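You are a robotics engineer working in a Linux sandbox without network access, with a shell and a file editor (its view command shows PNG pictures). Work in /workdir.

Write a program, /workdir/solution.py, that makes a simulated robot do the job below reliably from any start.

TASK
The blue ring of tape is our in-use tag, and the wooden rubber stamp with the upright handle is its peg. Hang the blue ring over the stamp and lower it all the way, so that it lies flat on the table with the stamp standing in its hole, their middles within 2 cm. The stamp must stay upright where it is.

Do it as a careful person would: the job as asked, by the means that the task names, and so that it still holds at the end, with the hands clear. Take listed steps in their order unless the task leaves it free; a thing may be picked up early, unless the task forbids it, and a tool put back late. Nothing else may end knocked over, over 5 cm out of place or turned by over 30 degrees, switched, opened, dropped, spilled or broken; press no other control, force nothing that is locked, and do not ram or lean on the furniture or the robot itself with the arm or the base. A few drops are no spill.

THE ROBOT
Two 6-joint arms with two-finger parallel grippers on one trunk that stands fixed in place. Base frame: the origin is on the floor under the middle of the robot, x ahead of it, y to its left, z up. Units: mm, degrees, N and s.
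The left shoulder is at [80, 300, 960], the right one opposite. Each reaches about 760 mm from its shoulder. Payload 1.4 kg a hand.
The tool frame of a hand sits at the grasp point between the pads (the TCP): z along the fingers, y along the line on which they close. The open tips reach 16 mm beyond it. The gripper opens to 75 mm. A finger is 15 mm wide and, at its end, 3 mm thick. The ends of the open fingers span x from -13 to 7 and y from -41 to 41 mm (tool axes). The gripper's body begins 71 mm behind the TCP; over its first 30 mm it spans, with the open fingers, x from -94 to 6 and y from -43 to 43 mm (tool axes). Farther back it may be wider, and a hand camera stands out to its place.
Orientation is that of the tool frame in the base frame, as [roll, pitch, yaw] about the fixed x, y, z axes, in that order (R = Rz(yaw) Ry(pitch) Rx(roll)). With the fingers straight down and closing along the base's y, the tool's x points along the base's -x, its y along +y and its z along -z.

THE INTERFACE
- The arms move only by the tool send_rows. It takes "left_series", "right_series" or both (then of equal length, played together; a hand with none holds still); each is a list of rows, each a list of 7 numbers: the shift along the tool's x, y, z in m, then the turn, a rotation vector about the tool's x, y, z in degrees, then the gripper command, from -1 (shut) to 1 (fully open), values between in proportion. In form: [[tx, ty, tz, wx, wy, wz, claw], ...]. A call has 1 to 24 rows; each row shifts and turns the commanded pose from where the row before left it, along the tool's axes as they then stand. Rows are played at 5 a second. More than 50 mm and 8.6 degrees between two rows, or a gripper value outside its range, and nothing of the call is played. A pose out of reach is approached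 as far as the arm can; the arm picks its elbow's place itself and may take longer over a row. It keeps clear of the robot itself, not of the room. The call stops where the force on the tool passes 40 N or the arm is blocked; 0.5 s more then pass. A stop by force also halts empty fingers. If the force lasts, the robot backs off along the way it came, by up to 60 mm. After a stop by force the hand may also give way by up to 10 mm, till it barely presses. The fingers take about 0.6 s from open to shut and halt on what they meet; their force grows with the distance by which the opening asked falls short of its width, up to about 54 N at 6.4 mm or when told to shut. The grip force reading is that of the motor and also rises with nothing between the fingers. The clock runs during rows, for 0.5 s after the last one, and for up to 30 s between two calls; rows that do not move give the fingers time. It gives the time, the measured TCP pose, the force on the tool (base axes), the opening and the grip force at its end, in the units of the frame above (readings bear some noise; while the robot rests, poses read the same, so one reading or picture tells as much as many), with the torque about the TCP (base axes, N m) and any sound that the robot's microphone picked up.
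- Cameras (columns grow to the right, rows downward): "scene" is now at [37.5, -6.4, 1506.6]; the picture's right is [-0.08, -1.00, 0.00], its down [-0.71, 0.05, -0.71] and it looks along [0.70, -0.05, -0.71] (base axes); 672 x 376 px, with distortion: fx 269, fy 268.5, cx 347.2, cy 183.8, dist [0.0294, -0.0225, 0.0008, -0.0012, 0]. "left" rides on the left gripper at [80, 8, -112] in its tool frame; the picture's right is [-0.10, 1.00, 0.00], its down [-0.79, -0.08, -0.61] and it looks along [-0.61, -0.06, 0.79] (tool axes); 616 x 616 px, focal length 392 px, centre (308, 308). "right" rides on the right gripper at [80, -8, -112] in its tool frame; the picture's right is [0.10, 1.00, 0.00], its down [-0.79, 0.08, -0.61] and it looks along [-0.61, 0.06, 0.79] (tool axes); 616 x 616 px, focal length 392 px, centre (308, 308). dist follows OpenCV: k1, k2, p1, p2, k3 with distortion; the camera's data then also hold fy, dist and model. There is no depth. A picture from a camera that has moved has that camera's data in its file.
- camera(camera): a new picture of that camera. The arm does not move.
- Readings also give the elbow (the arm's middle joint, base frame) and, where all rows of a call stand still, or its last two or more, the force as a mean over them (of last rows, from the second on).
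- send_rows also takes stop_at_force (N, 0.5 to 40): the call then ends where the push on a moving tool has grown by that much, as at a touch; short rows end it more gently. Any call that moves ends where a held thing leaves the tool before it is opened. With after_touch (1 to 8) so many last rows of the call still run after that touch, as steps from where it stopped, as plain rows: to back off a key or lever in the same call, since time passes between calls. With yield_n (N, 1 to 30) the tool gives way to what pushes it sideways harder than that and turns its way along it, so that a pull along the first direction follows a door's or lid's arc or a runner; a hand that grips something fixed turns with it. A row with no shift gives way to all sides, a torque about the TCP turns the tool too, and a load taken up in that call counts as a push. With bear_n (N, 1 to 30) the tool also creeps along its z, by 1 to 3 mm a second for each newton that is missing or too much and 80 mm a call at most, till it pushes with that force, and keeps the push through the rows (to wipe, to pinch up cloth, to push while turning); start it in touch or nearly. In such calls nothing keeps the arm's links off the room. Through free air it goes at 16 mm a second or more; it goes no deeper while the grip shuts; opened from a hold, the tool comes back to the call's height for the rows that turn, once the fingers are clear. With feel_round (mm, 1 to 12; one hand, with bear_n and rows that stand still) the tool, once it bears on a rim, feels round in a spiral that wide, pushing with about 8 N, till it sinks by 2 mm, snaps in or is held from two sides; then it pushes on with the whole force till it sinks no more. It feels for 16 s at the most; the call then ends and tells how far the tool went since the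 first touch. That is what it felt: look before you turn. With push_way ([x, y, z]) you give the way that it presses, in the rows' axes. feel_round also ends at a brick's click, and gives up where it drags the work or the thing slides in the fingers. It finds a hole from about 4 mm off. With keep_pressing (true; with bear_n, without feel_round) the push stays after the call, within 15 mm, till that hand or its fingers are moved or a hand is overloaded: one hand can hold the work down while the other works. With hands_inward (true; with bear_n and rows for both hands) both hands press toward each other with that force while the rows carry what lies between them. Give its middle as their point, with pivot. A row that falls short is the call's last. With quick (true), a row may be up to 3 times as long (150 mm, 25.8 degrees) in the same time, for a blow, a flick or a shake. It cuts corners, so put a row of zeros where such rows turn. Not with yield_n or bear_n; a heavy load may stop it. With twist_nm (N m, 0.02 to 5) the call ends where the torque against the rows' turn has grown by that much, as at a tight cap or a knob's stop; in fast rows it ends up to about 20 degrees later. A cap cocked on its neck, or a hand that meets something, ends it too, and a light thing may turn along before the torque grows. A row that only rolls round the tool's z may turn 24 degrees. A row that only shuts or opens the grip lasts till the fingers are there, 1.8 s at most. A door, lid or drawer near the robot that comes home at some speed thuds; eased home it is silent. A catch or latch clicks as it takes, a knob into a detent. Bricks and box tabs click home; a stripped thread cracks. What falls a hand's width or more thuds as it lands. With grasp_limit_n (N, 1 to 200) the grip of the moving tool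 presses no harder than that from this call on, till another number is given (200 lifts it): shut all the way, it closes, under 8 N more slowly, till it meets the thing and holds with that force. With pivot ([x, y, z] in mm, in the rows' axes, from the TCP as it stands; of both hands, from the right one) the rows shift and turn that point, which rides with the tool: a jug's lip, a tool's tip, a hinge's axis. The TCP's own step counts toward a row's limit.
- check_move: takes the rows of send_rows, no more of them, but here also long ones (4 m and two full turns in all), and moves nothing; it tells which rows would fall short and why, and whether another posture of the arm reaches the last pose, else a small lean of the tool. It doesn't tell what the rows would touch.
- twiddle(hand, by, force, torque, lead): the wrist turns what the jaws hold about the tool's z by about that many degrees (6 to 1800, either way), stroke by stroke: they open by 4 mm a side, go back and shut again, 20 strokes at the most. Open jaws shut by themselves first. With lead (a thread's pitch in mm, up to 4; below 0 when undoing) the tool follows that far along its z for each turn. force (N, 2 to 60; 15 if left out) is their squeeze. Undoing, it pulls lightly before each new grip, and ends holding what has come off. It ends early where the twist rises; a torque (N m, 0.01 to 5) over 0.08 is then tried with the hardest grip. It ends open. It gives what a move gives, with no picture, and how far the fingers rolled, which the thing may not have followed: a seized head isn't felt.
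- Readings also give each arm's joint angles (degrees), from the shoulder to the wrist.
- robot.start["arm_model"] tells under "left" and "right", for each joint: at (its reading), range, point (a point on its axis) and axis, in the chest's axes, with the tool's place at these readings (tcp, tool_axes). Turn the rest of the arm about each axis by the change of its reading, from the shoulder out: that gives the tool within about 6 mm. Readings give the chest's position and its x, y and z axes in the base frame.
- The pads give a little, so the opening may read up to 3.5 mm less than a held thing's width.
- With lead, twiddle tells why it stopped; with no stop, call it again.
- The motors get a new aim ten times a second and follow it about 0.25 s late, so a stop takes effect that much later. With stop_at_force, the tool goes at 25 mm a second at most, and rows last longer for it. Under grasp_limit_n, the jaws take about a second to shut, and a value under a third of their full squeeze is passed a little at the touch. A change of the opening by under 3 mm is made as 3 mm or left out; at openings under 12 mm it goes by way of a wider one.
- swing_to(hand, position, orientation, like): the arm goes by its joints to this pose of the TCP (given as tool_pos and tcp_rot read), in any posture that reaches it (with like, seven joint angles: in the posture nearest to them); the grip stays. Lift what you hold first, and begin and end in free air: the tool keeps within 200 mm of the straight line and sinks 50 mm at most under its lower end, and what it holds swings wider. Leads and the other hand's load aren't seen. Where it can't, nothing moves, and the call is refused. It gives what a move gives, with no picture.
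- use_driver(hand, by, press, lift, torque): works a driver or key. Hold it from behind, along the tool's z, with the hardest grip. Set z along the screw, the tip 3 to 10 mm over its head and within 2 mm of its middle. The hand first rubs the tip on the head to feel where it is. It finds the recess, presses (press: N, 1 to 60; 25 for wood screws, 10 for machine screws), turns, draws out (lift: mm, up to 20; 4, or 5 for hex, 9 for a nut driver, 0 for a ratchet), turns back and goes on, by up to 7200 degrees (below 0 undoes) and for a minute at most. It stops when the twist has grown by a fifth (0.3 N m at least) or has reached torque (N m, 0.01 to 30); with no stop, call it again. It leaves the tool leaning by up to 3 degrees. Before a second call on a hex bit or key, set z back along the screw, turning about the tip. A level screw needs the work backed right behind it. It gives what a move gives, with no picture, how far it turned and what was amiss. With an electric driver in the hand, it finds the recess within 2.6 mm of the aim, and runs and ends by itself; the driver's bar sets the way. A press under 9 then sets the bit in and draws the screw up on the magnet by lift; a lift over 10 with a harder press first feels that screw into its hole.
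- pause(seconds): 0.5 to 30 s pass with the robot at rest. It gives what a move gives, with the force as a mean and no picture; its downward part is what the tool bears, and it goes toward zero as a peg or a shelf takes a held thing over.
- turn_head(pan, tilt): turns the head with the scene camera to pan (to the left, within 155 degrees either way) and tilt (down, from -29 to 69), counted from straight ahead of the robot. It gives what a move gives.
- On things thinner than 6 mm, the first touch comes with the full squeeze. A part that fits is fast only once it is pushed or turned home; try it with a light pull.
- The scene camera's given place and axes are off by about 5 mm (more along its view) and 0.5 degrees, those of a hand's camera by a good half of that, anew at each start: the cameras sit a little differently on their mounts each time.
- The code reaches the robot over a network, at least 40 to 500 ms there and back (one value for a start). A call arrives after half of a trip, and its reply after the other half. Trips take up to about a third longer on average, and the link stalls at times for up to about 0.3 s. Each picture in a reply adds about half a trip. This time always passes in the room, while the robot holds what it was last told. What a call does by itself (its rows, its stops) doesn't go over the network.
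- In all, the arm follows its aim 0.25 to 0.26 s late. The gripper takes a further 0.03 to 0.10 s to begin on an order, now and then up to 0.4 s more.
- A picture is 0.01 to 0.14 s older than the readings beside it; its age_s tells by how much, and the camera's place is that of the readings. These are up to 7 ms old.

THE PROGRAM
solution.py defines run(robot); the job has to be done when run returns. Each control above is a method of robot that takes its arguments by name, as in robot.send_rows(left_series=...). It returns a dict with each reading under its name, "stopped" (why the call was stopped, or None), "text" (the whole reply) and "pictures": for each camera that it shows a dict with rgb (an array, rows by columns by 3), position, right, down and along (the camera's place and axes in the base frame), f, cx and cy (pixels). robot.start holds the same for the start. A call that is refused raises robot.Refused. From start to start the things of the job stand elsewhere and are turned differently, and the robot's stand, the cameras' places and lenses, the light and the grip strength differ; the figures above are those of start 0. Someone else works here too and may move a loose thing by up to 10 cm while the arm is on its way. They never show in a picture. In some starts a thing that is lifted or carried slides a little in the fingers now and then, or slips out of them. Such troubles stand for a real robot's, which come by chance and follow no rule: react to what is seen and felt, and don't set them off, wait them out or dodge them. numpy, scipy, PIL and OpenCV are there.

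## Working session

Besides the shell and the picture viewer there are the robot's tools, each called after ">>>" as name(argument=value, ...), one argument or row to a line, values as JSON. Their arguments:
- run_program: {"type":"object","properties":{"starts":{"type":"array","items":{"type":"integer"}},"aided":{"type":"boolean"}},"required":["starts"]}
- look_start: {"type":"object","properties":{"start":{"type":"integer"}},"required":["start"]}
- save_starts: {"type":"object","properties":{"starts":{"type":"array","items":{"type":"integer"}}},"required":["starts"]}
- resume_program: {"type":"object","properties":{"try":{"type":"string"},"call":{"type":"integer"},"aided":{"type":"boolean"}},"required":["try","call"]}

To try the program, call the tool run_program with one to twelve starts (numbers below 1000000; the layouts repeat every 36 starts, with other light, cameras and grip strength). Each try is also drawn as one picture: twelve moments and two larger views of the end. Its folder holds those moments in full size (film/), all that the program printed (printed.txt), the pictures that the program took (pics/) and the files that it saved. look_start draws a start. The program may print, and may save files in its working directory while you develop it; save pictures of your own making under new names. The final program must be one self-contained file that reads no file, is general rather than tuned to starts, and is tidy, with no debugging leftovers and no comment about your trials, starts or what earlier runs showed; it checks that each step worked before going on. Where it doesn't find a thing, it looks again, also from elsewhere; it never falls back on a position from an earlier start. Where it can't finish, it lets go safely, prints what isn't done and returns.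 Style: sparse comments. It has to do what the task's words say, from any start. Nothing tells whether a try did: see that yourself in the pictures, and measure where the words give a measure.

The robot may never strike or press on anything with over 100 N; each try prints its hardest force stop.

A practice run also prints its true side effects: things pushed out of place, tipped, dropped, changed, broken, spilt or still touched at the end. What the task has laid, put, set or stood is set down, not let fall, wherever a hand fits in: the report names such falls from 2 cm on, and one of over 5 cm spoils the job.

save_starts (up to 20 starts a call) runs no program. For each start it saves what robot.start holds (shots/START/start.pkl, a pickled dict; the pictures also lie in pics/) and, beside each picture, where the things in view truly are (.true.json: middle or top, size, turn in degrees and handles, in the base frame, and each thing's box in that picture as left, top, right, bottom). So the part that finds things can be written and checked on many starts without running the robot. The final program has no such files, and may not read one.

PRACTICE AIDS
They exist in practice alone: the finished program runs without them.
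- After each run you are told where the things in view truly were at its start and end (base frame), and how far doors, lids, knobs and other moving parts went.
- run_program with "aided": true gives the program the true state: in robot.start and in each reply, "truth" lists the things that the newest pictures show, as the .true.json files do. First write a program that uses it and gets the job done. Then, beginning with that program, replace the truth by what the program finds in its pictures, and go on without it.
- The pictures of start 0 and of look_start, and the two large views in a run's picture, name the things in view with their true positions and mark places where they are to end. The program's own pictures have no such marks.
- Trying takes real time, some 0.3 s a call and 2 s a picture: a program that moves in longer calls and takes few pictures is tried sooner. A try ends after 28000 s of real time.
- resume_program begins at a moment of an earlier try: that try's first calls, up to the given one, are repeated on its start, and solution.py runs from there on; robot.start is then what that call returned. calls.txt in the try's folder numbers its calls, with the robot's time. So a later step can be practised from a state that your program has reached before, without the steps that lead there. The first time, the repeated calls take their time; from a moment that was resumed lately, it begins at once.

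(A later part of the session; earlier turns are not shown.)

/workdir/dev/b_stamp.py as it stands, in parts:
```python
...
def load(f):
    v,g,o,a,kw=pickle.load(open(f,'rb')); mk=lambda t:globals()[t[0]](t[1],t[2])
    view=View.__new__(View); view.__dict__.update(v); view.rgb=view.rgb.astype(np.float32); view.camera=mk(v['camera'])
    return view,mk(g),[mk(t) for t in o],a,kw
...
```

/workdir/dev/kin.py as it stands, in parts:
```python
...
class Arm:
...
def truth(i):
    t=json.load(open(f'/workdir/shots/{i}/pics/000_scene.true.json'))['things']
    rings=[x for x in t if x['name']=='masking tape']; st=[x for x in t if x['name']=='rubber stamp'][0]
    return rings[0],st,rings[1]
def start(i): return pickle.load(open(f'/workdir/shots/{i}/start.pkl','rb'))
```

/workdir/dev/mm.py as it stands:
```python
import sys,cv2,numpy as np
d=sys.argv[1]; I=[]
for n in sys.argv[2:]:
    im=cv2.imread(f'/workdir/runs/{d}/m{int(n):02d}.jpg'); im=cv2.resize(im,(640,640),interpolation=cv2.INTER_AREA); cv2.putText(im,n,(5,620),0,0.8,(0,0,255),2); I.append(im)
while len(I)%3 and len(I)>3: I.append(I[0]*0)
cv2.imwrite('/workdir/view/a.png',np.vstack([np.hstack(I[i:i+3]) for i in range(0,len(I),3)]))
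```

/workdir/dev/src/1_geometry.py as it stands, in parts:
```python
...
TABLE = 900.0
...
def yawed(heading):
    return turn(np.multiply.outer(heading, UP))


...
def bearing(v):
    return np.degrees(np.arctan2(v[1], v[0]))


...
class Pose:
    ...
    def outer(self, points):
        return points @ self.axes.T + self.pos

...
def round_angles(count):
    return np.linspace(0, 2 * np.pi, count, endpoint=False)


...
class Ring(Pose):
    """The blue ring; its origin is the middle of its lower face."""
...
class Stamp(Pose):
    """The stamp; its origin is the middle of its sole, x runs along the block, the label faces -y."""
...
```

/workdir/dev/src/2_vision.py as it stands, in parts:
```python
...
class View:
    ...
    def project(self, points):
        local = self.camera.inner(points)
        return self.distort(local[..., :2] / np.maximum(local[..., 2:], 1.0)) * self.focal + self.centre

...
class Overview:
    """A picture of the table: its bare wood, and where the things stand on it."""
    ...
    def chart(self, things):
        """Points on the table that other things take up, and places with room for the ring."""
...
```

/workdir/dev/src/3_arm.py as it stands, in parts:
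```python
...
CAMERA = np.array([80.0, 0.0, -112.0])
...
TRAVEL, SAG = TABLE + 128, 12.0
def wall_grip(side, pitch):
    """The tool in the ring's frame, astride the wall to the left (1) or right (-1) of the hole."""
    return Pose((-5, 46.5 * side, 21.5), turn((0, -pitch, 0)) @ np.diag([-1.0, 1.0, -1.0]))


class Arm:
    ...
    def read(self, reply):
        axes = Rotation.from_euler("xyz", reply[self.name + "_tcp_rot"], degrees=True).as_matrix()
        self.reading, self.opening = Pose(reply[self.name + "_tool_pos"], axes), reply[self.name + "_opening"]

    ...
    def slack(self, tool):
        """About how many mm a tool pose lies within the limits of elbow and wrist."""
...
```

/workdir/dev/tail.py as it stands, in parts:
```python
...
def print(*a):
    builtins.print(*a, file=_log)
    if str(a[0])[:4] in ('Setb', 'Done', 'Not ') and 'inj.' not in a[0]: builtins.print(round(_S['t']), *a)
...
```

```bash
cd /workdir/runs; f(){ grep -v '^   \|find head\|None$' 020_start$1/log.txt | sed 's/ \[mask \[[0-9.]*, [0-9.]*, 912.0\] t0\] \[foam.*//' | cut -c1-160; }; echo == 258; f 258 | grep '<<\|Setb\|set_down\|find' | head -36; echo == 273; f 273 | head -32; echo == 281; f 281 | head -24
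```

```text
== 258
 find hand blue ring (array([658.1, -70.1, 900. ]), 0)
 find hand stamp (array([618.7,  81.2, 900. ]), -80)
<< survey [658.1 -70.1 900. ] [618.7  81.2 900. ] -80 [mask [649.0, -82.0, 912.0] t0] [rubb [616.0, 70.0, 939.0] t0 y-90.0]
<< plan right [ -5.  -46.5  21.5] [  0. -51.   0.] relay
<< examine done False apart 158.3 dz -1.4
<< plan right [ -5.  -46.5  21.5] [  0. -48.   0.] relay
<< pick right grip [ -1.6 -46.2  24.1] [ -0.8 -48.3   0.3] skew [ 2.   1.5 -2. ]
>> set_down 82.8
 find hand blue ring (array([610.4, -48.4, 900. ]), 0)
 find hand stamp (array([618.1,  81.7, 900. ]), -80)
<< survey [610.4 -48.4 900. ] [618.1  81.7 900. ] -80 [mask [596.0, -55.0, 912.0] t0] [rubb [616.0, 70.0, 939.0] t0 y-90.0]
<< plan right [ -5.  -46.5  21.5] [  0. -45.   0.] relay
<< examine done False apart 128.4 dz -0.9
<< plan right [ -5.  -46.5  21.5] [  0. -45.   0.] relay
Setback: the blue ring is no longer where it was seen.
 find hand blue ring (array([648. , -85.5, 900. ]), 0)
 find hand stamp (array([618.8,  81.5, 900. ]), -80)
<< survey [648.  -85.5 900. ] [618.8  81.5 900. ] -80 [mask [633.0, -95.0, 912.0] t0] [rubb [616.0, 70.0, 939.0] t0 y-90.0]
<< plan right [-5.  46.5 21.5] [  0. -48.   0.] relay
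<< examine done False apart 166.7 dz -1.4
<< plan right [-5.  46.5 21.5] [  0. -45.   0.] relay
<< pick right grip [ 0.5 46.  18. ] [  0.6 -44.7  -0.2] skew [ 1.3  2.4 -1.2]
>> set_down 258.2
 find hand blue ring (array([610. , -51.2, 900. ]), 0)
 find hand stamp (array([618.4,  81.3, 900. ]), -80)
<< survey [610.  -51.2 900. ] [618.4  81.3 900. ] -80 [mask [598.0, -57.0, 912.0] t0] [rubb [616.0, 70.0, 939.0] t0 y-90.0]
<< plan right [ -5.  -46.5  21.5] [  0. -45.   0.] relay
<< examine done False apart 129.9 dz -1.3
<< plan right [ -5.  -46.5  21.5] [  0. -45.   0.] relay
<< pick right grip [ -1.5 -46.   24.1] [ -0.4 -44.9   0.2] skew [ 1.5  2.2 -1.4]
>> set_down 362.2
 find hand blue ring (array([609.9, -50.8, 900. ]), 0)
 find hand stamp (array([618.9,  81.5, 900. ]), -80)
<< survey [609.9 -50.8 900. ] [618.9  81.5 900. ] -80 [mask [595.0, -57.0, 912.0] t0] [rubb [616.0, 70.0, 939.0] t0 y-90.0]
<< plan right [ -5.  -46.5  21.5] [  0. -45.   0.] relay
<< examine done False apart 129.4 dz -1.0
== 273
>> survey 0
Setback: the stamp was not found.
>> survey 61.9
 find hand stamp (array([400.9, 528.9, 900. ]), -40)
<< survey [496.3 449.  900. ] [400.9 528.9 900. ] -40 [mask [495.0, 438.0, 912.0] t0] [rubb [409.0, 539.0, 939.0] t0 y-45.0] [mask [276.0, 643.0, 912.0] t0]
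>> plan 77.7
<< plan left [ -5.  -46.5  21.5] [  0. -45.   0.] 
>> examine 77.7
 M1 blue ring  [497.6 441.1 887. ] d[  1.2  -7.9 -13. ] tilt [1.4 0.4] h-0 q0.98/324 0.2s [mask [495.0, 438.0, 912.0] t0] [rubb [409.0, 539.0, 939.0] t0 y-45.0]
 M2 stamp  [411.9 545.1 890.2] d[ 5.7 23.   0.1] tilt [ 0.2 -0.2] h-44 q0.98/238 0.9s [mask [495.0, 438.0, 912.0] t0] [rubb [409.0, 539.0, 939.0] t0 y-45.0] [ma
<< examine done False apart 136.6 dz -0.1
>> plan 83.5
<< plan left [ -5.  -46.5  21.5] [  0. -45.   0.] 
>> pick 83.5
 M3 blue ring  [502.8 434.8 889.2] d[ 1.2 -7.3 -0.9] tilt [0.2 0.9] h-0 q0.98/288 0.0s [mask [495.0, 438.0, 912.0] t0] [rubb [409.0, 539.0, 939.0] t0 y-45.0]
 M4 blue ring  [502.9 436.1 889.5] d[-0.2  0.2 -0.3] tilt [0.  0.1] h-0 q0.98/240 0.0s [mask [495.0, 438.0, 912.0] t0] [rubb [409.0, 539.0, 939.0] t0 y-45.0]
 M5 blue ring  [505.2 434.2 919.2] d[ 0.9 -1.1  0.4] tilt [ 0.3 -0.1] h-0 q0.94/217 0.0s [mask [497.0, 436.0, 941.0] t0] [rubb [409.0, 539.0, 939.0] t0 y-45.0]
<< pick left grip [ -5.3 -44.5  21.2] [ -0.3 -45.4   0.1] skew [-0.2 -1.9  0.2]
>> hang 99.7
 M6 blue ring  [404.3 547.  988.6] d[ 11.5  -2.7 -10.4] tilt [-14.    3.1] h-19 q0.96/270 0.9s [mask [393.0, 556.0, 1010.0] t14] [rubb [409.0, 539.0, 939.0] t0 
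 M7 stamp  [417.5 526.7 890.4] d[  5.5 -18.4   0.2] tilt [0.3 2.2] h-44 q0.94/147 0.1s [mask [393.0, 556.0, 1010.0] t14] [rubb [409.0, 539.0, 939.0] t0 y-45.0]
Setback: the ring cannot be hung as it now sits in the fingers.
>> set_down 107.3
 M8 blue ring  [243.  539.8 932.2] d[-0.2  0.1  0.4] tilt [ 0.1 -0.1] h53 q0.90/268 0.1s [mask [237.0, 542.0, 951.0] t3] [rubb [409.0, 539.0, 939.0] t0 y-45.0] 
>> let_go 124.2
Setback: stopped in row 1 (left hand): the force on the tool passed its limit at 40 N (the readings are from after the stop); the commanded pose is now the meas
>> survey 125.1
Setback: the stamp was not found.
>> survey 180.7
Setback: the stamp was not found.
>> survey 232.4
Setback: the stamp was not found.
== 281
>> survey 0
 find hand blue ring (array([ 552.2, -213.9,  900. ]), 0)
<< survey [ 552.2 -213.9  900. ] [450.2 116.3 900. ] -80 [mask [564.0, -215.0, 912.0] t0] [rubb [456.0, 115.0, 939.0] t0 y-90.0]
>> plan 74.0
<< plan right [-5.  46.5 21.5] [  0. -45.   0.] 
>> examine 74.0
 M1 blue ring  [ 566.7 -207.9  895.1] d[14.5  6.  -4.9] tilt [ 1.1 -0.9] h-0 q0.98/325 0.1s [mask [564.0, -215.0, 912.0] t0] [rubb [456.0, 115.0, 939.0] t0 y-90
 M2 stamp  [458.  120.2 899.2] d[-9.5  0.2  2.8] tilt [ 0.2 -0.6] h-90 q0.87/247 0.7s [mask [564.0, -215.0, 912.0] t0] [rubb [456.0, 115.0, 939.0] t0 y-90.0] [m
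<< examine done False apart 348.7 dz -2.8
>> plan 83.7
<< plan right [-5.  46.5 21.5] [  0. -45.   0.] 
>> pick 83.7
 M3 blue ring  [ 570.6 -215.7  896.8] d[ 1.1 -5.5  0.5] tilt [0.1 0.3] h0 q1.00/254 0.0s [mask [564.0, -215.0, 912.0] t0] [rubb [456.0, 115.0, 939.0] t0 y-90.0]
 M4 blue ring  [ 570.3 -215.1  896.2] d[-0.5  0.2 -0.4] tilt [0. 0.] h0 q0.98/242 0.0s [mask [564.0, -215.0, 912.0] t0] [rubb [456.0, 115.0, 939.0] t0 y-90.0] [
 M5 blue ring  [ 569.2 -214.5  922.8] d[0.  0.4 0.2] tilt [0.3 0.4] h0 q0.99/211 0.0s [mask [563.0, -214.0, 938.0] t1] [rubb [456.0, 115.0, 939.0] t0 y-90.0] [m
<< pick right grip [-5.2 44.1 19.7] [  0.6 -45.   -0.3] skew [ 0.7 -0.7 -0.7]
>> hang 105.5
 M6 blue ring  [449.1 107.8 979.8] d[  1.5   5.7 -22.8] tilt [ 3.3 -3.3] h69 q0.89/284 2.1s [mask [448.0, 104.0, 992.0] t4] [rubb [456.0, 115.0, 939.0] t0 y-90.
 M7 stamp  [457.4 119.2 900.8] d[-0.6 -1.   1.6] tilt [ 0.8 -0.6] h-90 q0.93/108 0.0s [mask [448.0, 104.0, 992.0] t4] [rubb [456.0, 115.0, 939.0] t0 y-90.0] [ma
Setback: the ring cannot be hung as it now sits in the fingers.
>> set_down 117.3
 M8 blue ring  [455.8 -54.1 944.2] d[-0.3  0.5  0.1] tilt [-0.4 -0.6] h32 q0.93/282 0.0s [mask [449.0, -54.0, 958.0] t1] [rubb [456.0, 115.0, 939.0] t0 y-90.0] 
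>> let_go 138.1
>> survey 146.0
```

```bash
cd /workdir/runs; for s in 276 268 260 263; do echo == $s; grep 'find hand\|Setb\| M' 020_start$s/log.txt | cut -c1-110 | head -14; done
```

```text
== 276
 find hand blue ring None
 find hand stamp None
 find hand blue ring None
 find hand stamp None
 find hand blue ring (array([ 648.3, -191.9,  900. ]), 0)
 find hand stamp (array([579.8,  23.9, 900. ]), -80)
 M1 blue ring NONE [ 648.3 -191.9  900. ] d[0. 0. 0.] tilt [0. 0.] h-0 q0.07/325 0.3s [mask [579.0, -148.0, 91
Setback: the blue ring is no longer where it was seen.
 find hand blue ring None
 find hand stamp None
 find hand blue ring None
 find hand stamp None
 find hand blue ring (array([ 648.4, -191.8,  900. ]), 0)
 find hand stamp (array([582.9,  20.8, 900. ]), -80)
== 268
 find hand blue ring None
 find hand stamp None
 find hand blue ring None
 find hand stamp None
 find hand blue ring None
 find hand stamp None
 find hand blue ring (array([ 583.4, -152.3,  900. ]), 0)
 find hand stamp None
 find hand stamp None
 find hand stamp None
 find hand stamp (array([612.2, 101. , 900. ]), -100)
 M1 blue ring NONE [ 583.4 -152.3  900. ] d[0. 0. 0.] tilt [0. 0.] h-0 q0.04/325 0.3s [mask [533.0, -90.0, 912
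Setback: the blue ring is no longer where it was seen.
 find hand blue ring None
== 260
 find hand stamp (array([652.3, 832.8, 900. ]), 100)
Setback: the stamp is out of reach.
 find hand stamp None
 find hand stamp None
 find hand stamp (array([607.9, -25.7, 900. ]), -100)
 M1 blue ring  [ 656.3 -156.8  900.8] d[1.1 2.1 0.8] tilt [0.1 2.8] h0 q0.99/324 0.1s [mask [655.0, -156.0, 91
 M2 stamp NONE [609.2 -16.2 900.7] d[0. 0. 0.] tilt [0. 0.] h-100 q0.10/248 1.8s [mask [655.0, -156.0, 912.0] 
Setback: the stamp is no longer where it was seen.
 find hand stamp None
 find hand stamp None
 find hand stamp (array([610.1, -29.3, 900. ]), -100)
 M3 blue ring  [ 653.5 -150.1  897.7] d[-5.4  8.2 -2.3] tilt [0.3 0.6] h0 q0.99/324 0.0s [mask [655.0, -156.0,
 M4 stamp NONE [605.3 -19.7 898.9] d[0. 0. 0.] tilt [0. 0.] h-100 q0.09/245 1.4s [mask [655.0, -156.0, 912.0] 
Setback: the stamp is no longer where it was seen.
== 263
 find hand stamp None
 find hand stamp None
 find hand stamp None
 find hand stamp None
 find hand stamp None
 find hand stamp None
 find hand stamp None
 find hand stamp None
Setback: the stamp was not found.
 find hand stamp None
 find hand stamp None
 find hand stamp None
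 find hand stamp None
 find hand stamp None
```

```bash
cd /workdir/runs; sed -n '/>> hang 99.7/,/>> survey 125.1/p' 020_start273/log.txt | cut -c1-210; grep -n "scene" 020_start273/calls.txt | head -12; cd ../dev; python3 mm.py 020_start273 5 6 8; python3 -c "
from kin import start
print([start(i)['head pan, tilt'] for i in range(36)])"
```

```text
>> hang 99.7
    100.6 l n1 at [505.5 434.7 929.5] h18 t0.2 bias [ 5.9 -0.3 14.5] [ 0.5 -2.2 -0. ] sl148 e[14.5, 0.0, 103.0, 19.3] o19.4 F [0.1, 0.8, -3.0] 
    101.4 l n1 at [505.3 434.  939.1] h18 t0.2 bias [ 5.8 -0.1 14.6] [ 0.4 -2.1 -0. ] sl142 e[13.9, 0.0, 101.6, 21.4] o19.4 F [-0.4, -0.2, -4.0] 
    102.2 l n1 at [505.8 434.3 949.1] h18 t0.3 bias [ 5.1 -0.2 14.7] [ 0.4 -2.1 -0.1] sl136 e[13.7, 0.0, 99.5, 23.7] o24.7 F [-1.5, 0.7, -4.4] 
    103.3 l n2 at [505.8 434.6 995.7] h18 t0.1 bias [ 5.2 -0.5 15.2] [ 0.5 -2.  -0.1] sl106 e[12.9, 0.0, 89.8, 34.1] o15.6 F [-0.6, 0.3, -3.7] 
    106.5 l n13 at [ 387.   549.2 1002.5] h-15 t1.4 bias [5.7 1.2 5.7] [ 0.4 -1.3 -0.6] sl110 e[6.1, 0.0, 92.7, 57.0] o15.6 F [-0.6, -2.1, -2.4] 
    107.3 l n1 at [392.9 549.7 999. ] h-15 t0.2 bias [5.  0.3 4.3] [ 0.6 -1.3 -0.7] sl122 e[6.1, 0.0, 94.2, 54.5] o15.6 F [2.5, 4.4, 1.8] 
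 M6 blue ring  [404.3 547.  988.6] d[ 11.5  -2.7 -10.4] tilt [-14.    3.1] h-19 q0.96/270 0.9s [mask [393.0, 556.0, 1010.0] t14] [rubb [409.0, 539.0, 939.0] t0 y-45.0] [mask [276.0, 643.0, 912.0] t0] [foam [684
 M7 stamp  [417.5 526.7 890.4] d[  5.5 -18.4   0.2] tilt [0.3 2.2] h-44 q0.94/147 0.1s [mask [393.0, 556.0, 1010.0] t14] [rubb [409.0, 539.0, 939.0] t0 y-45.0] [mask [276.0, 643.0, 912.0] t0] [foam [684.0, 794.
Setback: the ring cannot be hung as it now sits in the fingers.
>> set_down 107.3
    111.7 l n12 at [ 244.   537.  1001.8] h52 t1.7 bias [1.  3.  7.6] [ 1.5 -0.8  0.6] sl98 e[-10.0, 0.0, 102.2, 59.9] o15.6 F [-0.7, -1.1, -4.5] 
    112.7 l n2 at [244.2 538.1 981.3] h52 t1.2 bias [1.1 2.9 4.7] [ 1.5 -0.9  0.5] sl122 e[-10.9, 0.0, 107.8, 54.7] o15.6 F [2.9, 2.4, 1.8] 
    113.7 l n2 at [244.6 539.2 956.5] h52 t0.4 bias [1.2 2.7 3. ] [ 1.4 -0.7  0.3] sl149 e[-11.9, 0.0, 114.5, 48.1] o15.6 F [2.0, 2.6, 2.5] 
    114.7 l n2 at [243.2 539.7 931.8] h53 t0.2 bias [2.9 3.  2.6] [ 1.4 -0.9  0.1] sl173 e[-12.1, 0.0, 120.5, 42.2] o15.6 F [1.2, 1.9, 1.2] 
 M8 blue ring  [243.  539.8 932.2] d[-0.2  0.1  0.4] tilt [ 0.1 -0.1] h53 q0.90/268 0.1s [mask [237.0, 542.0, 951.0] t3] [rubb [409.0, 539.0, 939.0] t0 y-45.0] [mask [276.0, 643.0, 912.0] t0]
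    115.7 l n1 at [243.7 540.1 926. ] h53 t0.3 bias [2.6 2.7 1.8] [ 1.1 -0.6  0. ] sl180 e[-12.1, 0.0, 121.9, 40.5] o15.6 F [0.1, 1.4, 0.8] 
    116.5 l n1 at [243.4 540.3 919.1] h53 t0.5 bias [2.8 2.3 1. ] [ 0.7 -0.3 -0.1] sl186 e[-12.1, 0.0, 123.5, 38.6] o15.6 F [1.2, 1.4, 1.6] 
    117.5 l n2 at [246.5 545.2 918.2] h53 t1.6 bias [ 0.2 -3.  -5.9] [-0.6  0.6 -0.2] sl191 e[-11.9, 0.0, 124.1, 36.8] o15.6 F [1.7, -0.1, 3.8] 
    118.8 l n3 at [250.  549.9 915.3] h53 t3.2 bias [ -5.7 -13.1 -16.8] [-3.6  1.8 -0.2] sl196 e[-11.8, 0.0, 125.3, 34.1] o15.6 F [-2.9, -2.9, 3.2] 
    120.2 l n4 at [250.4 552.4 910.9] h53 t3.7 bias [-11.6 -25.5 -30.4] [-7.   3.2 -0.5] sl198 e[-11.5, 0.0, 126.3, 32.4] o15.6 F [-0.6, -4.7, 9.1] 
    121.6 l n4 at [254.  553.8 900.3] h52 t3.3 bias [-20.9 -39.4 -40.3] [-9.9  4.9 -0.4] sl201 e[-10.1, 0.0, 127.5, 30.0] o16.0 F [-3.5, -3.4, 14.2] 
    123.0 l n4 at [254.5 553.2 895. ] h53 t3.5 bias [-30.3 -52.6 -51.9] [-12.8   6.8  -0.5] sl202 e[-10.1, 0.0, 128.7, 28.5] o16.3 F [-0.9, -1.7, 22.6] 
    124.2 l n3 at [253.8 551.7 889.1] h53 t2.9 bias [-39.1 -64.3 -57.6] [-15.    8.7  -0.8] sl199 e[-9.5, 0.0, 129.4, 27.7] o17.5 F [-2.1, -3.2, 24.0] 
>> let_go 124.2
    125.1 l n4 at [251.4 549.  878.9] h52 t2.0 bias [0. 0. 0.] [0. 0. 0.] sl231 e[-8.8, 0.0, 130.9, 26.5] o25.5 F [-1.4, -0.8, 1.8] stopped in row 1 (left hand): the force on the tool passed its limit at 40 N (
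Setback: stopped in row 1 (left hand): the force on the tool passed its limit at 40 N (the readings are from after the stop); the commanded pose is now the measured one.
>> survey 125.1
[[-4.4, 45.0], [-7.5, 49.8], [-12.1, 58.2], [12.7, 62.5], [14.1, 48.8], [-14.4, 53.0], [-18.8, 53.4], [-7.5, 57.5], [-19.3, 55.1], [-7.1, 47.9], [-26.2, 48.7], [-15.7, 49.9], [5.2, 40.2], [-3.8, 34.5], [-14.2, 45.3], [-12.2, 43.3], [-10.2, 52.5], [-13.3, 56.7], [-5.8, 56.3], [-10.7, 51.6], [-23.9, 47.7], [41.0, 36.4], [-35.3, 51.1], [20.1, 57.1], [-11.4, 42.6], [-3.2, 43.3], [-16.3, 42.3], [-21.4, 60.4], [-22.9, 51.8], [-18.8, 57.1], [13.2, 47.6], [6.6, 51.4], [15.7, 37.9], [-10.4, 49.2], [-23.0, 63.3], [-21.8, 57.8]]
```

View /workdir/view/a.png

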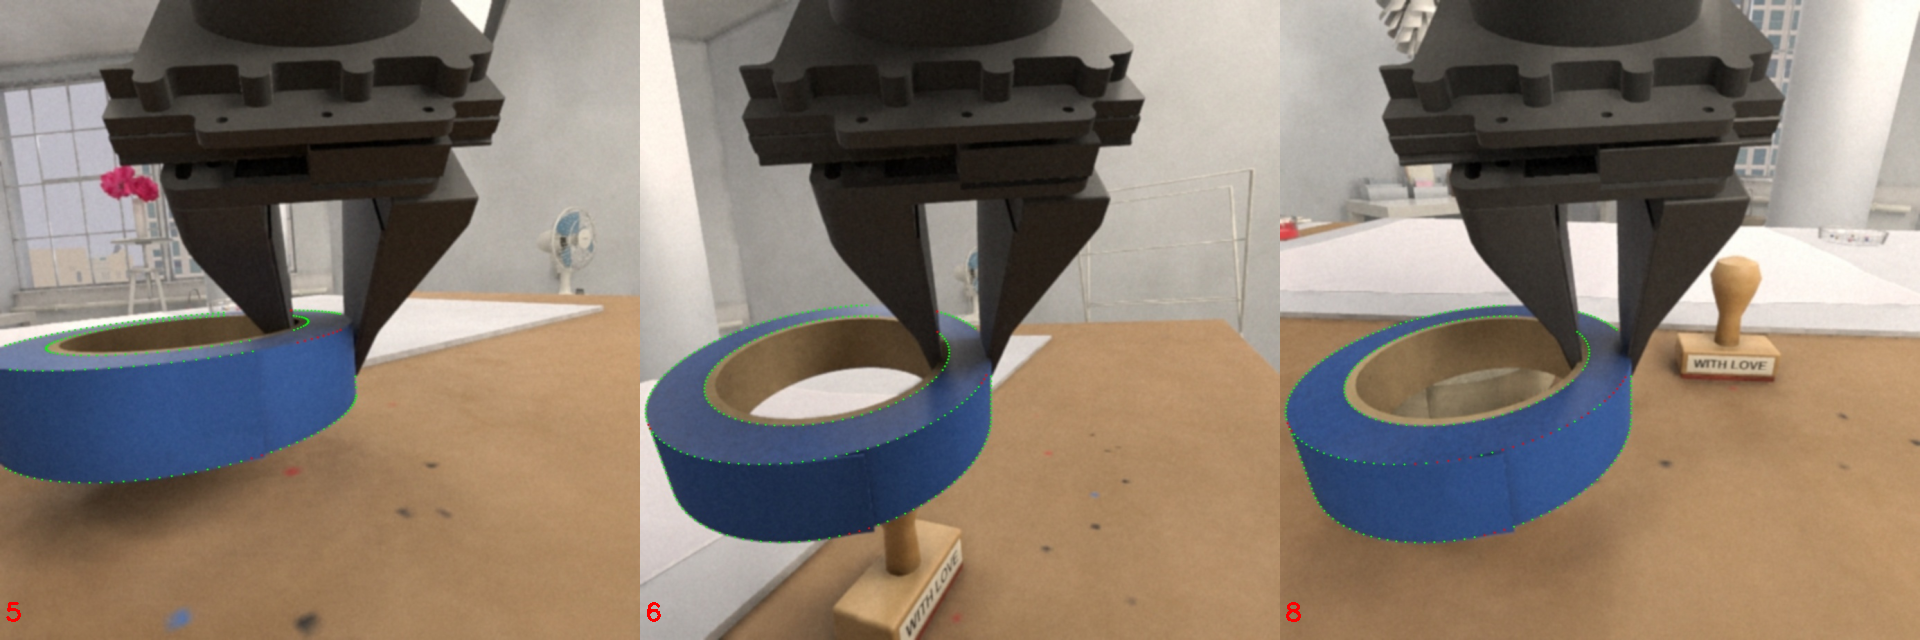

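```bash
cd /workdir/dev; cat kin.py | grep -n "def start" -A8; ls ../shots | wc -l; python3 - <<'EOF'
import json,glob
T=json.load(open(glob.glob('/workdir/shots/21/pics/*scene.true.json')[0]))['things']
for t in T: print({k:v for k,v in t.items() if k!='box'})
EOF
cat > t_room.py <<'EOF'
import sys,glob,os,re,json,pickle
exec(''.join(open(f).read() for f in sorted(glob.glob('/workdir/dev/src/[1-4]*.py'))))
from kin import start,truth
from multiprocessing import Pool
def one(i):
    v=View(start(i)['pictures']['scene']); r,s,c=truth(i); o=Overview(v)
    taken,roomy=o.chart([Ring([*r['centre'][:2],900]),Stamp([*s['centre'][:2],900],yawed(s['yaw']))])
    d=np.hypot(*(roomy[:,:2]-c['centre'][:2]).T); cc=np.array([*c['centre'][:2],900.])
    rim=cc+50*np.stack([np.cos(round_angles(36)),np.sin(round_angles(36)),np.zeros(36)],1)
    return i,round(d.min()),round(cKDTree(taken[:,:2]).query(rim[:,:2])[0].max()),len(roomy)
ids=sorted(int(x) for x in os.listdir('/workdir/shots'))
with Pool(4) as p: res=p.map(one,ids)
print(sorted(res,key=lambda r:r[1])[:15]); print(sorted(res,key=lambda r:-r[2])[:15]); print(sorted(res,key=lambda r:r[3])[:8])
EOF
python3 t_room.py
```

```text
40:def start(i): return pickle.load(open(f'/workdir/shots/{i}/start.pkl','rb'))
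36
{'name': 'masking tape', 'centre': [495.0, 438.0, 912.0], 'size': [112.0, 112.0, 25.0], 'yaw': -45.0, 'tilt': 0, 'foot_top_z': [900.0, 925.0]}
{'name': 'rubber stamp', 'centre': [409.0, 539.0, 939.0], 'size': [62.0, 31.0, 78.0], 'yaw': -45.0, 'tilt': 0, 'foot_top_z': [900.0, 978.0]}
{'name': 'masking tape', 'centre': [276.0, 643.0, 912.0], 'size': [112.0, 112.0, 25.0], 'yaw': -45.0, 'tilt': 0, 'foot_top_z': [900.0, 925.0]}
[(3, 114, 35, 108), (6, 116, 28, 65), (1, 121, 22, 36), (2, 121, 64, 46), (26, 121, 69, 59), (10, 123, 24, 65), (13, 123, 17, 49), (24, 123, 26, 68), (25, 123, 20, 50), (29, 123, 9, 61), (31, 123, 20, 113), (7, 125, 4, 74), (18, 125, 15, 48), (27, 125, 13, 65), (34, 125, 54, 43)]
[(21, 208, 135, 104), (26, 121, 69, 59), (2, 121, 64, 46), (34, 125, 54, 43), (3, 114, 35, 108), (6, 116, 28, 65), (15, 126, 28, 48), (24, 123, 26, 68), (9, 126, 24, 62), (10, 123, 24, 65), (20, 127, 24, 52), (0, 129, 23, 93), (1, 121, 22, 36), (23, 137, 21, 48), (8, 127, 20, 53)]
[(1, 121, 22, 36), (34, 125, 54, 43), (19, 136, 11, 44), (2, 121, 64, 46), (15, 126, 28, 48), (18, 125, 15, 48), (23, 137, 21, 48), (13, 123, 17, 49)]
```

```bash
cd /workdir/runs/020_start273; ls pics | grep scene.png | head -12; cd /workdir/dev; cat > t_ch.py <<'EOF'
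import sys,glob,json
exec(''.join(open(f).read() for f in sorted(glob.glob('/workdir/dev/src/[1-4]*.py'))))
from PIL import Image
ims=[]
for f in sys.argv[1:]:
    p=json.load(open(f[:-4]+'.json')); p['rgb']=np.array(Image.open(f).convert('RGB')); v=View(p); o=Overview(v)
    taken,roomy=o.chart([Ring([495,438,900]),Stamp([409,539,900],yawed(-45))])
    im=v.rgb.astype(np.uint8)[...,::-1].copy(); im[o.wood==0]//=2; im=cv2.resize(im,None,fx=1.5,fy=1.5)
    for P,c,r in((taken,(0,0,255),0),(roomy,(0,255,0),2)):
        for u in (v.project(P)*1.5).round().astype(int): cv2.circle(im,tuple(int(x) for x in u),r,c,-1)
    ims.append(im)
cv2.imwrite('/workdir/view/a.png',np.hstack(ims))
EOF
P=/workdir/runs/020_start273/pics; python3 t_ch.py $(ls $P/*scene.png | sed -n '2p;8p')
```

```text
000_scene.png
006_scene.png
008_scene.png
010_scene.png
012_scene.png
014_scene.png
016_scene.png
043_scene.png
045_scene.png
047_scene.png
049_scene.png
051_scene.png
```

View /workdir/view/a.png

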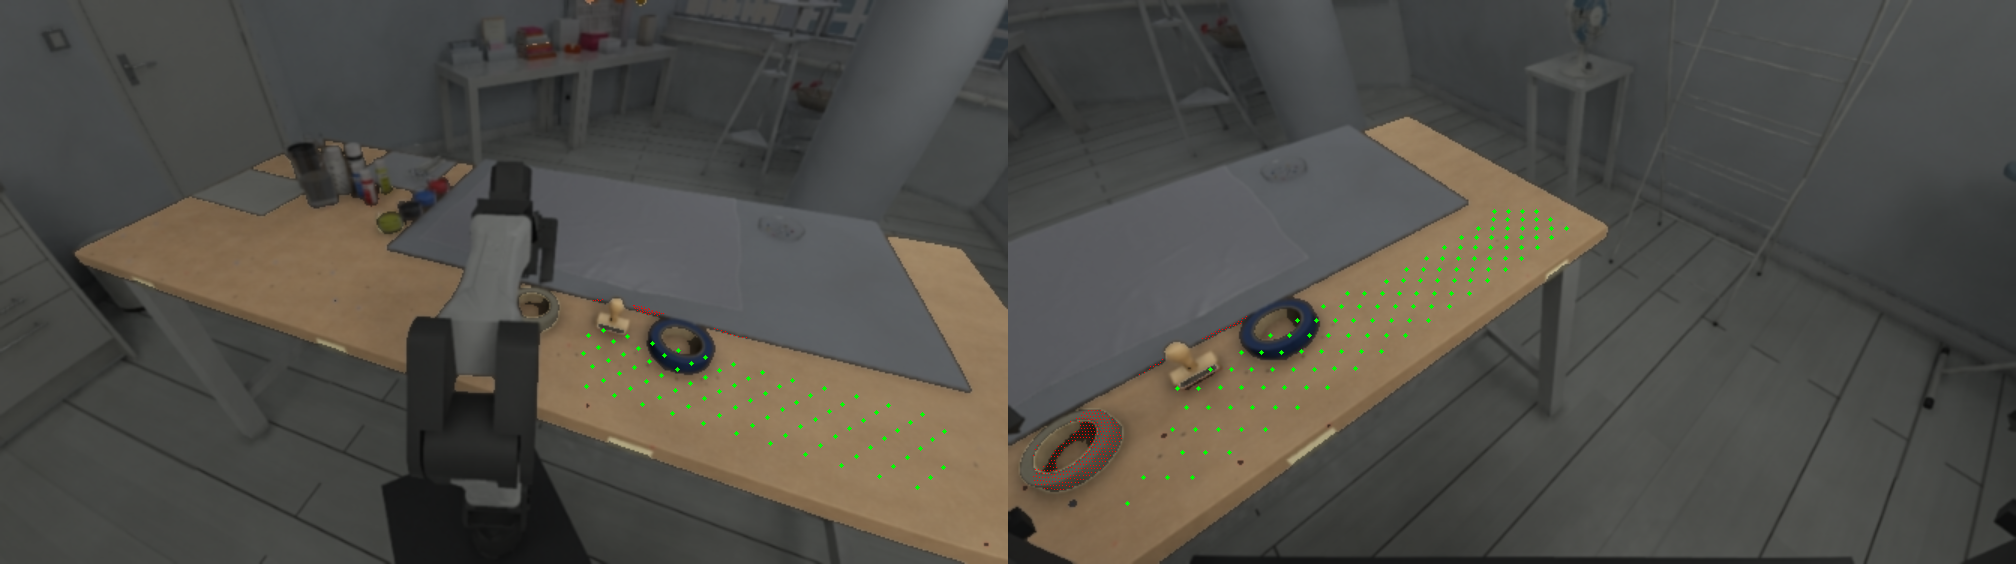

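```bash
cd /workdir/dev; python3 - <<'EOF'
import glob,re,numpy as np
res=[]
for d in sorted(glob.glob('/workdir/runs/01[2-9]_*')+glob.glob('/workdir/runs/020_*')):
    try: L=open(d+'/log.txt').read().splitlines()
    except: continue
    ph=''
    for l in L:
        if l.startswith('>>'): ph=l.split()[1]
        m=re.search(r' n(\d+) at \[([^\]]*)\].* bias \[([^\]]*)\] \[([^\]]*)\].* F \[([^\]]*)\]',l)
        if m:
            b=np.array(m[3].split(),float); F=np.array(m[5].split(','),float)
            res.append((np.linalg.norm(b),d[14:],ph,int(m[1]),b,float(m[2].split()[2]),np.linalg.norm(F).round()))
res.sort(key=lambda r:-r[0]); print(len(res))
for r in res[:28]: print(round(r[0]),*r[1:])
print(np.percentile([r[0] for r in res],[50,90,99,99.9]))
EOF
```

```text
8845
95 020_start273 set_down 3 [-39.1 -64.3 -57.6] 889.1 24.0
80 020_start273 set_down 4 [-30.3 -52.6 -51.9] 895.0 23.0
61 016_start210 pick 1 [-25.4  14.8 -52.9] 920.9 10.0
60 020_start273 set_down 4 [-20.9 -39.4 -40.3] 900.3 15.0
54 016_start210 pick 1 [-23.1  11.  -47.2] 921.8 8.0
52 016_start187 hang 4 [ 6.5  7.7 50.6] 938.5 10.0
46 016_start210 pick 2 [-20.7   7.2 -40.5] 922.0 8.0
44 016_start187 hang 2 [ 8.7  9.6 42.3] 927.0 18.0
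44 016_start210 pick 1 [-19.1  10.2 -38.2] 920.7 10.0
44 016_start187 hang 4 [ 7.3  8.4 42.3] 945.9 11.0
41 020_start273 set_down 4 [-11.6 -25.5 -30.4] 910.9 10.0
41 016_start210 pick 2 [-17.9   4.4 -36.4] 924.8 7.0
41 016_start187 hang 1 [ 5.3  6.4 39.9] 954.2 17.0
39 016_start210 pick 2 [-18.4   3.7 -33.8] 922.4 10.0
39 016_start187 hang 1 [ 4.3  6.  37.9] 956.5 10.0
38 016_start187 hang 2 [ 4.9  8.6 36.9] 938.5 5.0
38 016_start187 hang 3 [ 6.6  8.1 36.6] 947.4 16.0
37 016_start187 hang 2 [ 4.4  6.7 36.4] 930.6 10.0
37 016_start187 hang 3 [ 5.9  7.6 36. ] 931.7 16.0
36 016_start187 hang 1 [ 2.   3.5 35.3] 949.4 4.0
35 016_start187 hang 2 [ 3.2  5.2 34.9] 942.7 5.0
35 016_start187 hang 2 [ 5.8  7.5 34.1] 926.4 21.0
35 016_start187 hang 3 [ 3.9  4.2 34.9] 949.2 13.0
35 016_start187 hang 1 [ 6.1  5.2 34.1] 951.9 18.0
34 016_start187 hang 1 [ 4.8  6.6 32.8] 981.5 17.0
34 018_start222 set_down 2 [-10.6  -4.5 -31.5] 909.5 6.0
33 016_start187 hang 1 [ 2.8  4.1 33. ] 946.9 11.0
33 016_start187 hang 2 [ 2.6  4.4 32.9] 950.7 2.0
[ 6.59469484 16.87210705 25.84397797 43.76606413]
```

```bash
cd /workdir/runs; grep -n -B14 -A8 'bias \[-25.4  14.8' 016_start210/log.txt | cut -c1-190; echo; grep -B8 -A6 'bias \[-10.6  -4.5 -31.5' 018_start222/log.txt | cut -c1-190
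```

```text
23-     36.2 l n2 at [472.6 -38.4 956.9] h-39 t0.9 bias [-2.1 -2.3 -3.9] [0.  0.2 0.1] sl102 o46.9 F [-0.1, 0.8, 0.3] 
24-     37.5 l n3 at [469.6 -48.2 939.3] h-38 t0.2 bias [-1.2 -1.8 -4.4] [ 0.3  0.4 -0.1] sl101 o46.9 F [-3.2, 4.9, -1.4] 
25-     38.7 l n2 at [468.2 -53.3 928.5] h-39 t0.7 bias [-0.6 -4.6 -1.8] [-0.1  0.  -0.2] sl99 o46.9 F [-3.2, 4.6, -0.8] 
26-     39.8 l n2 at [470.  -65.8 929.2] h-38 t0.5 bias [-3.2 -3.6 -7.5] [ 0.3  0.4 -0.3] sl97 o46.9 F [-1.7, 3.3, 0.6] 
27-     40.9 l n2 at [471.6 -74.9 926.1] h-38 t1.9 bias [ -9.   -2.2 -17.7] [ 1.3  1.9 -0.6] sl97 o46.9 F [-1.3, 3.8, 3.5] 
28-     42.0 l n2 at [470.2 -76.  925.7] h-38 t1.9 bias [-13.4   0.4 -27.5] [ 2.5  3.5 -1.3] sl98 o46.9 F [-1.9, 3.6, 2.4] 
29-     43.1 l n2 at [470.3 -77.4 924.8] h-38 t1.7 bias [-17.9   4.4 -36.4] [ 3.6  4.8 -1.8] sl98 o46.8 F [-2.1, 4.0, 4.8] 
30-     44.0 l n1 at [466.2 -75.  925. ] h-39 t0.2 bias [-13.7   2.  -22.6] [ 2.6  3.4 -1.3] sl92 o46.9 F [-5.4, 8.4, -0.1] 
31- M4 blue ring  [ 447.6 -113.1  915.1] d[-18.3 -39.7  -0.9] tilt [0.5 0.1] h-27 q0.96/253 0.1s [mask [456.0, -100.0, 912.0] t0] [rubb [560.0, 96.0, 939.0] t0 y-90.0] [mask [600.0, 260.0, 9
32-     45.6 l n2 at [462.  -85.3 925.1] h-39 t0.4 bias [-13.9   2.8 -24.9] [ 2.8  3.4 -0.9] sl89 o46.9 F [-3.4, 5.6, 2.0] 
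33-     46.7 l n2 at [458.5 -93.8 924.4] h-38 t0.7 bias [-15.3   2.5 -29.1] [ 3.1  3.8 -1.2] sl86 o46.9 F [-3.0, 5.8, 2.6] 
34-     47.8 l n2 at [ 455.5 -104.7  922.4] h-38 t0.8 bias [-18.4   3.7 -33.8] [ 3.9  4.1 -1.5] sl82 o46.9 F [-3.6, 9.2, 1.9] 
35-     49.0 l n2 at [ 450.2 -116.6  922. ] h-38 t1.4 bias [-20.7   7.2 -40.5] [ 5.   5.  -1.8] sl79 o46.8 F [-2.3, 5.7, 5.5] 
36-     49.9 l n1 at [ 450.3 -116.8  921.8] h-39 t1.3 bias [-23.1  11.  -47.2] [ 6.   5.8 -1.9] sl79 o46.8 F [0.0, 1.8, 8.1] 
37:     50.9 l n1 at [ 450.2 -116.9  920.9] h-39 t1.2 bias [-25.4  14.8 -52.9] [ 6.9  6.6 -1.9] sl80 o46.8 F [-2.7, 7.0, 6.2] 
38-     51.8 l n1 at [ 443.8 -112.4  920.7] h-39 t1.2 bias [-19.1  10.2 -38.2] [ 5.3  4.8 -1.4] sl75 o46.9 F [-3.6, 8.8, 2.7] 
39- M5 blue ring  [ 420.9 -147.7  915. ] d[-26.9 -34.7  -0.2] tilt [0.3 0.1] h-43 q0.94/244 0.1s [mask [431.0, -134.0, 913.0] t0] [rubb [560.0, 96.0, 939.0] t0 y-90.0] [mask [600.0, 260.0, 9
40-Setback: the fingers did not get round the ring's wall.
41->> survey 51.8
42-     53.1 l n1 at [ 438.4 -107.6  921.1] h-39 t3.1 bias [-13.5   5.5 -28.4] [ 3.7  3.4 -1.1] sl71 o46.9 F [-5.3, 9.2, 1.3] 
43-     54.2 l n2 at [ 437.3 -106.4  922. ] h-40 t4.2 bias [-6.9 -0.5 -9.5] [ 1.2  1.3 -0.7] sl66 o46.9 F [-4.7, 6.6, -0.2] 
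44-     55.5 l n3 at [ 438.6 -110.2  934.8] h-40 t3.2 bias [-1.5 -2.7  6.6] [-0.4 -0.2 -0.3] sl60 o46.9 F [-1.1, 4.0, -3.1] 
45-     56.7 l n2 at [ 443.1 -113.9  945.1] h-39 t1.7 bias [-0.6 -1.1 12.4] [-0.9 -0.7 -0. ] sl58 o46.9 F [-0.6, 0.7, -2.8] 

     55.0 r n2 at [593.8 -55.1 944.7] h25 t0.1 bias [ 4.6  1.7 17.3] [ 1.3 -2.4  0.1] sl63 e[36.9, 0.0, 70.4, 23.1] o18.2 F [8.4, 3.0, 0.8] 
 M6 blue ring  [593.7 -55.4 944.1] d[-0.1 -0.2 -0.5] tilt [-0.1  0.2] h25 q0.94/227 0.0s [mask [591.0, -60.0, 950.0] t1] [rubb [616.0, 70.0, 939.0] t0 y-90.0] [mask [750.0, 260.0, 912.0] t0]
     56.8 r n1 at [594.  -55.  938.5] h25 t0.3 bias [ 4.6  1.4 15. ] [ 1.3 -2.2  0.2] sl66 e[36.9, 0.0, 71.8, 21.5] o17.5 F [11.7, 4.0, 1.3] 
     58.1 r n2 at [594.1 -55.2 930.8] h25 t0.5 bias [ 4.6  1.4 12.5] [ 1.3 -1.8  0.3] sl69 e[37.0, 0.0, 73.6, 19.5] o17.5 F [5.9, 1.5, 0.1] 
     59.4 r n2 at [595.1 -55.3 926.4] h25 t0.8 bias [3.8 1.5 6.5] [ 0.8 -1.1  0. ] sl72 e[37.0, 0.0, 74.8, 17.8] o17.5 F [-1.4, -1.1, -1.3] 
     60.7 r n2 at [594.5 -55.4 920.2] h25 t0.8 bias [ 3.9  1.7 -1.1] [ 0.4 -0.4 -0.1] sl74 e[37.2, 0.0, 75.9, 16.5] o17.5 F [-3.8, -0.6, 0.4] 
     62.1 r n2 at [596.6 -54.1 909.1] h25 t0.7 bias [ 2.1  0.7 -5.6] [ 0.   0.2 -0.3] sl76 e[38.3, 0.0, 76.7, 14.7] o17.5 F [1.2, 1.2, 3.0] 
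     63.4 r n2 at [600.9 -51.8 909.9] h25 t2.1 bias [ -3.8  -2.4 -18.8] [-0.8  2.2 -0.4] sl79 e[38.3, 0.0, 77.3, 12.7] o17.5 F [-3.0, -1.1, 4.6] 
     64.6 r n2 at [601.7 -53.  909.5] h24 t2.1 bias [-10.6  -4.5 -31.5] [-1.8  4.  -0.2] sl80 e[38.4, 0.0, 77.4, 12.6] o17.5 F [-0.8, -0.5, 5.6] 
     65.8 r n1 at [595.8 -53.8 908.9] h25 t0.5 bias [ -4.7  -3.6 -13.1] [-1.2  2.4 -0.3] sl74 e[38.3, 0.0, 76.6, 15.1] o17.5 F [-0.5, -0.7, 0.9] 
>> let_go 65.8
     68.0 r n4 at [596.4 -54.2 909.5] h24 t0.7 bias [ -5.3  -3.3 -13.7] [-1.3  2.6 -0.3] sl74 e[38.3, 0.0, 76.5, 15.0] o25.7 F [1.0, 0.8, 1.2] 
     69.1 r n1 at [589.6 -56.8 909. ] h24 t1.7 bias [ 1.6 -0.7 -3.1] [-0.5  0.4 -0.2] sl71 e[38.3, 0.0, 75.2, 18.6] o25.7 F [-5.9, -1.6, -1.0] 
     70.6 r n3 at [594.7 -55.1 921.7] h24 t0.6 bias [3.2 0.2 4.6] [ 0.  -0.6 -0.2] sl67 e[38.2, 0.0, 73.1, 19.7] o25.7 F [-2.4, -1.5, -1.3] 
     71.9 r n2 at [597.1 -54.6 931.7] h24 t0.2 bias [ 2.6  0.6 12.5] [ 0.3 -1.  -0.1] sl63 e[37.9, 0.0, 71.8, 20.5] o25.7 F [-0.7, -0.2, -2.2] 
```

```bash
cd /workdir/dev; python3 - <<'EOF'
import glob
exec(''.join(open(f).read() for f in sorted(glob.glob('/workdir/dev/src/[1-4]*.py'))))
from kin import start,truth
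class R: pass
rb=R(); rb.start=start(0); a=Arm(rb,'left')
for pitch in (15,20,25,30,35):
    for up in (0,30,60):
        out=[]
        for r in (340,380,420,460):
            g=wall_grip(0,pitch); t=Pose(a.base*(1,1,0)+(r,0,TRAVEL+up))@g; cam=t.outer(CAMERA); h=cam[2]-TABLE; x=cam[0]-a.base[0]
            out.append(f"r{r} sl{a.slack(t):4.0f} h{h:.0f} {x+h*np.tan(np.radians(pitch+3)):.0f}-{x+h*np.tan(np.radians(min(60,pitch+35))):.0f}")
        print(pitch,up,' | '.join(out))
D=[]
for i in range(36):
    r,s,c=truth(i)
    for t in (r,s):
        p=np.array(t['centre'][:2]); b=np.array([60,300*np.sign(p[1])]); D.append((np.linalg.norm(p-b),bearing(p-b)*np.sign(p[1])))
D=np.array(D); print(D.min(0),D.max(0))
EOF
```

```text
15 0 r340 sl  23 h237 306-511 | r380 sl  10 h237 346-551 | r420 sl -18 h237 386-591 | r460 sl -63 h237 426-631
15 30 r340 sl  -9 h267 315-547 | r380 sl -28 h267 355-587 | r420 sl -84 h267 395-627 | r460 sl -73 h267 435-667
15 60 r340 sl -48 h297 325-583 | r380 sl-106 h297 365-623 | r420 sl -94 h297 405-663 | r460 sl -82 h297 445-703
20 0 r340 sl  49 h227 318-546 | r380 sl  41 h227 358-586 | r420 sl  23 h227 398-626 | r460 sl -26 h227 438-666
20 30 r340 sl  19 h257 331-589 | r380 sl   7 h257 371-629 | r420 sl -21 h257 411-669 | r460 sl -58 h257 451-709
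20 60 r340 sl -16 h287 344-632 | r380 sl -35 h287 384-672 | r420 sl -79 h287 424-712 | r460 sl -67 h287 464-752
25 0 r340 sl  75 h217 331-591 | r380 sl  71 h217 371-631 | r420 sl  50 h217 411-671 | r460 sl  21 h217 451-711
25 30 r340 sl  46 h247 347-643 | r380 sl  39 h247 387-683 | r420 sl  23 h247 427-723 | r460 sl -29 h247 467-763
25 60 r340 sl  14 h277 363-695 | r380 sl   4 h277 403-735 | r420 sl -27 h277 443-775 | r460 sl -52 h277 483-815
30 0 r340 sl 101 h206 344-567 | r380 sl  96 h206 384-607 | r420 sl  69 h206 424-647 | r460 sl  41 h206 464-687
30 30 r340 sl  73 h236 363-619 | r380 sl  70 h236 403-659 | r420 sl  47 h236 443-699 | r460 sl  20 h236 483-739
30 60 r340 sl  43 h266 383-671 | r380 sl  38 h266 423-711 | r420 sl  22 h266 463-751 | r460 sl -37 h266 503-791
35 0 r340 sl 126 h195 358-544 | r380 sl 115 h195 398-584 | r420 sl  89 h195 438-624 | r460 sl  60 h195 478-664
35 30 r340 sl  99 h225 381-596 | r380 sl  91 h225 421-636 | r420 sl  66 h225 461-676 | r460 sl  39 h225 501-716
35 60 r340 sl  71 h255 405-648 | r380 sl  67 h255 445-688 | r420 sl  43 h255 485-728 | r460 sl  18 h255 525-768
[379.61691216 -37.52266969] [640.51541746  34.40387965]
```

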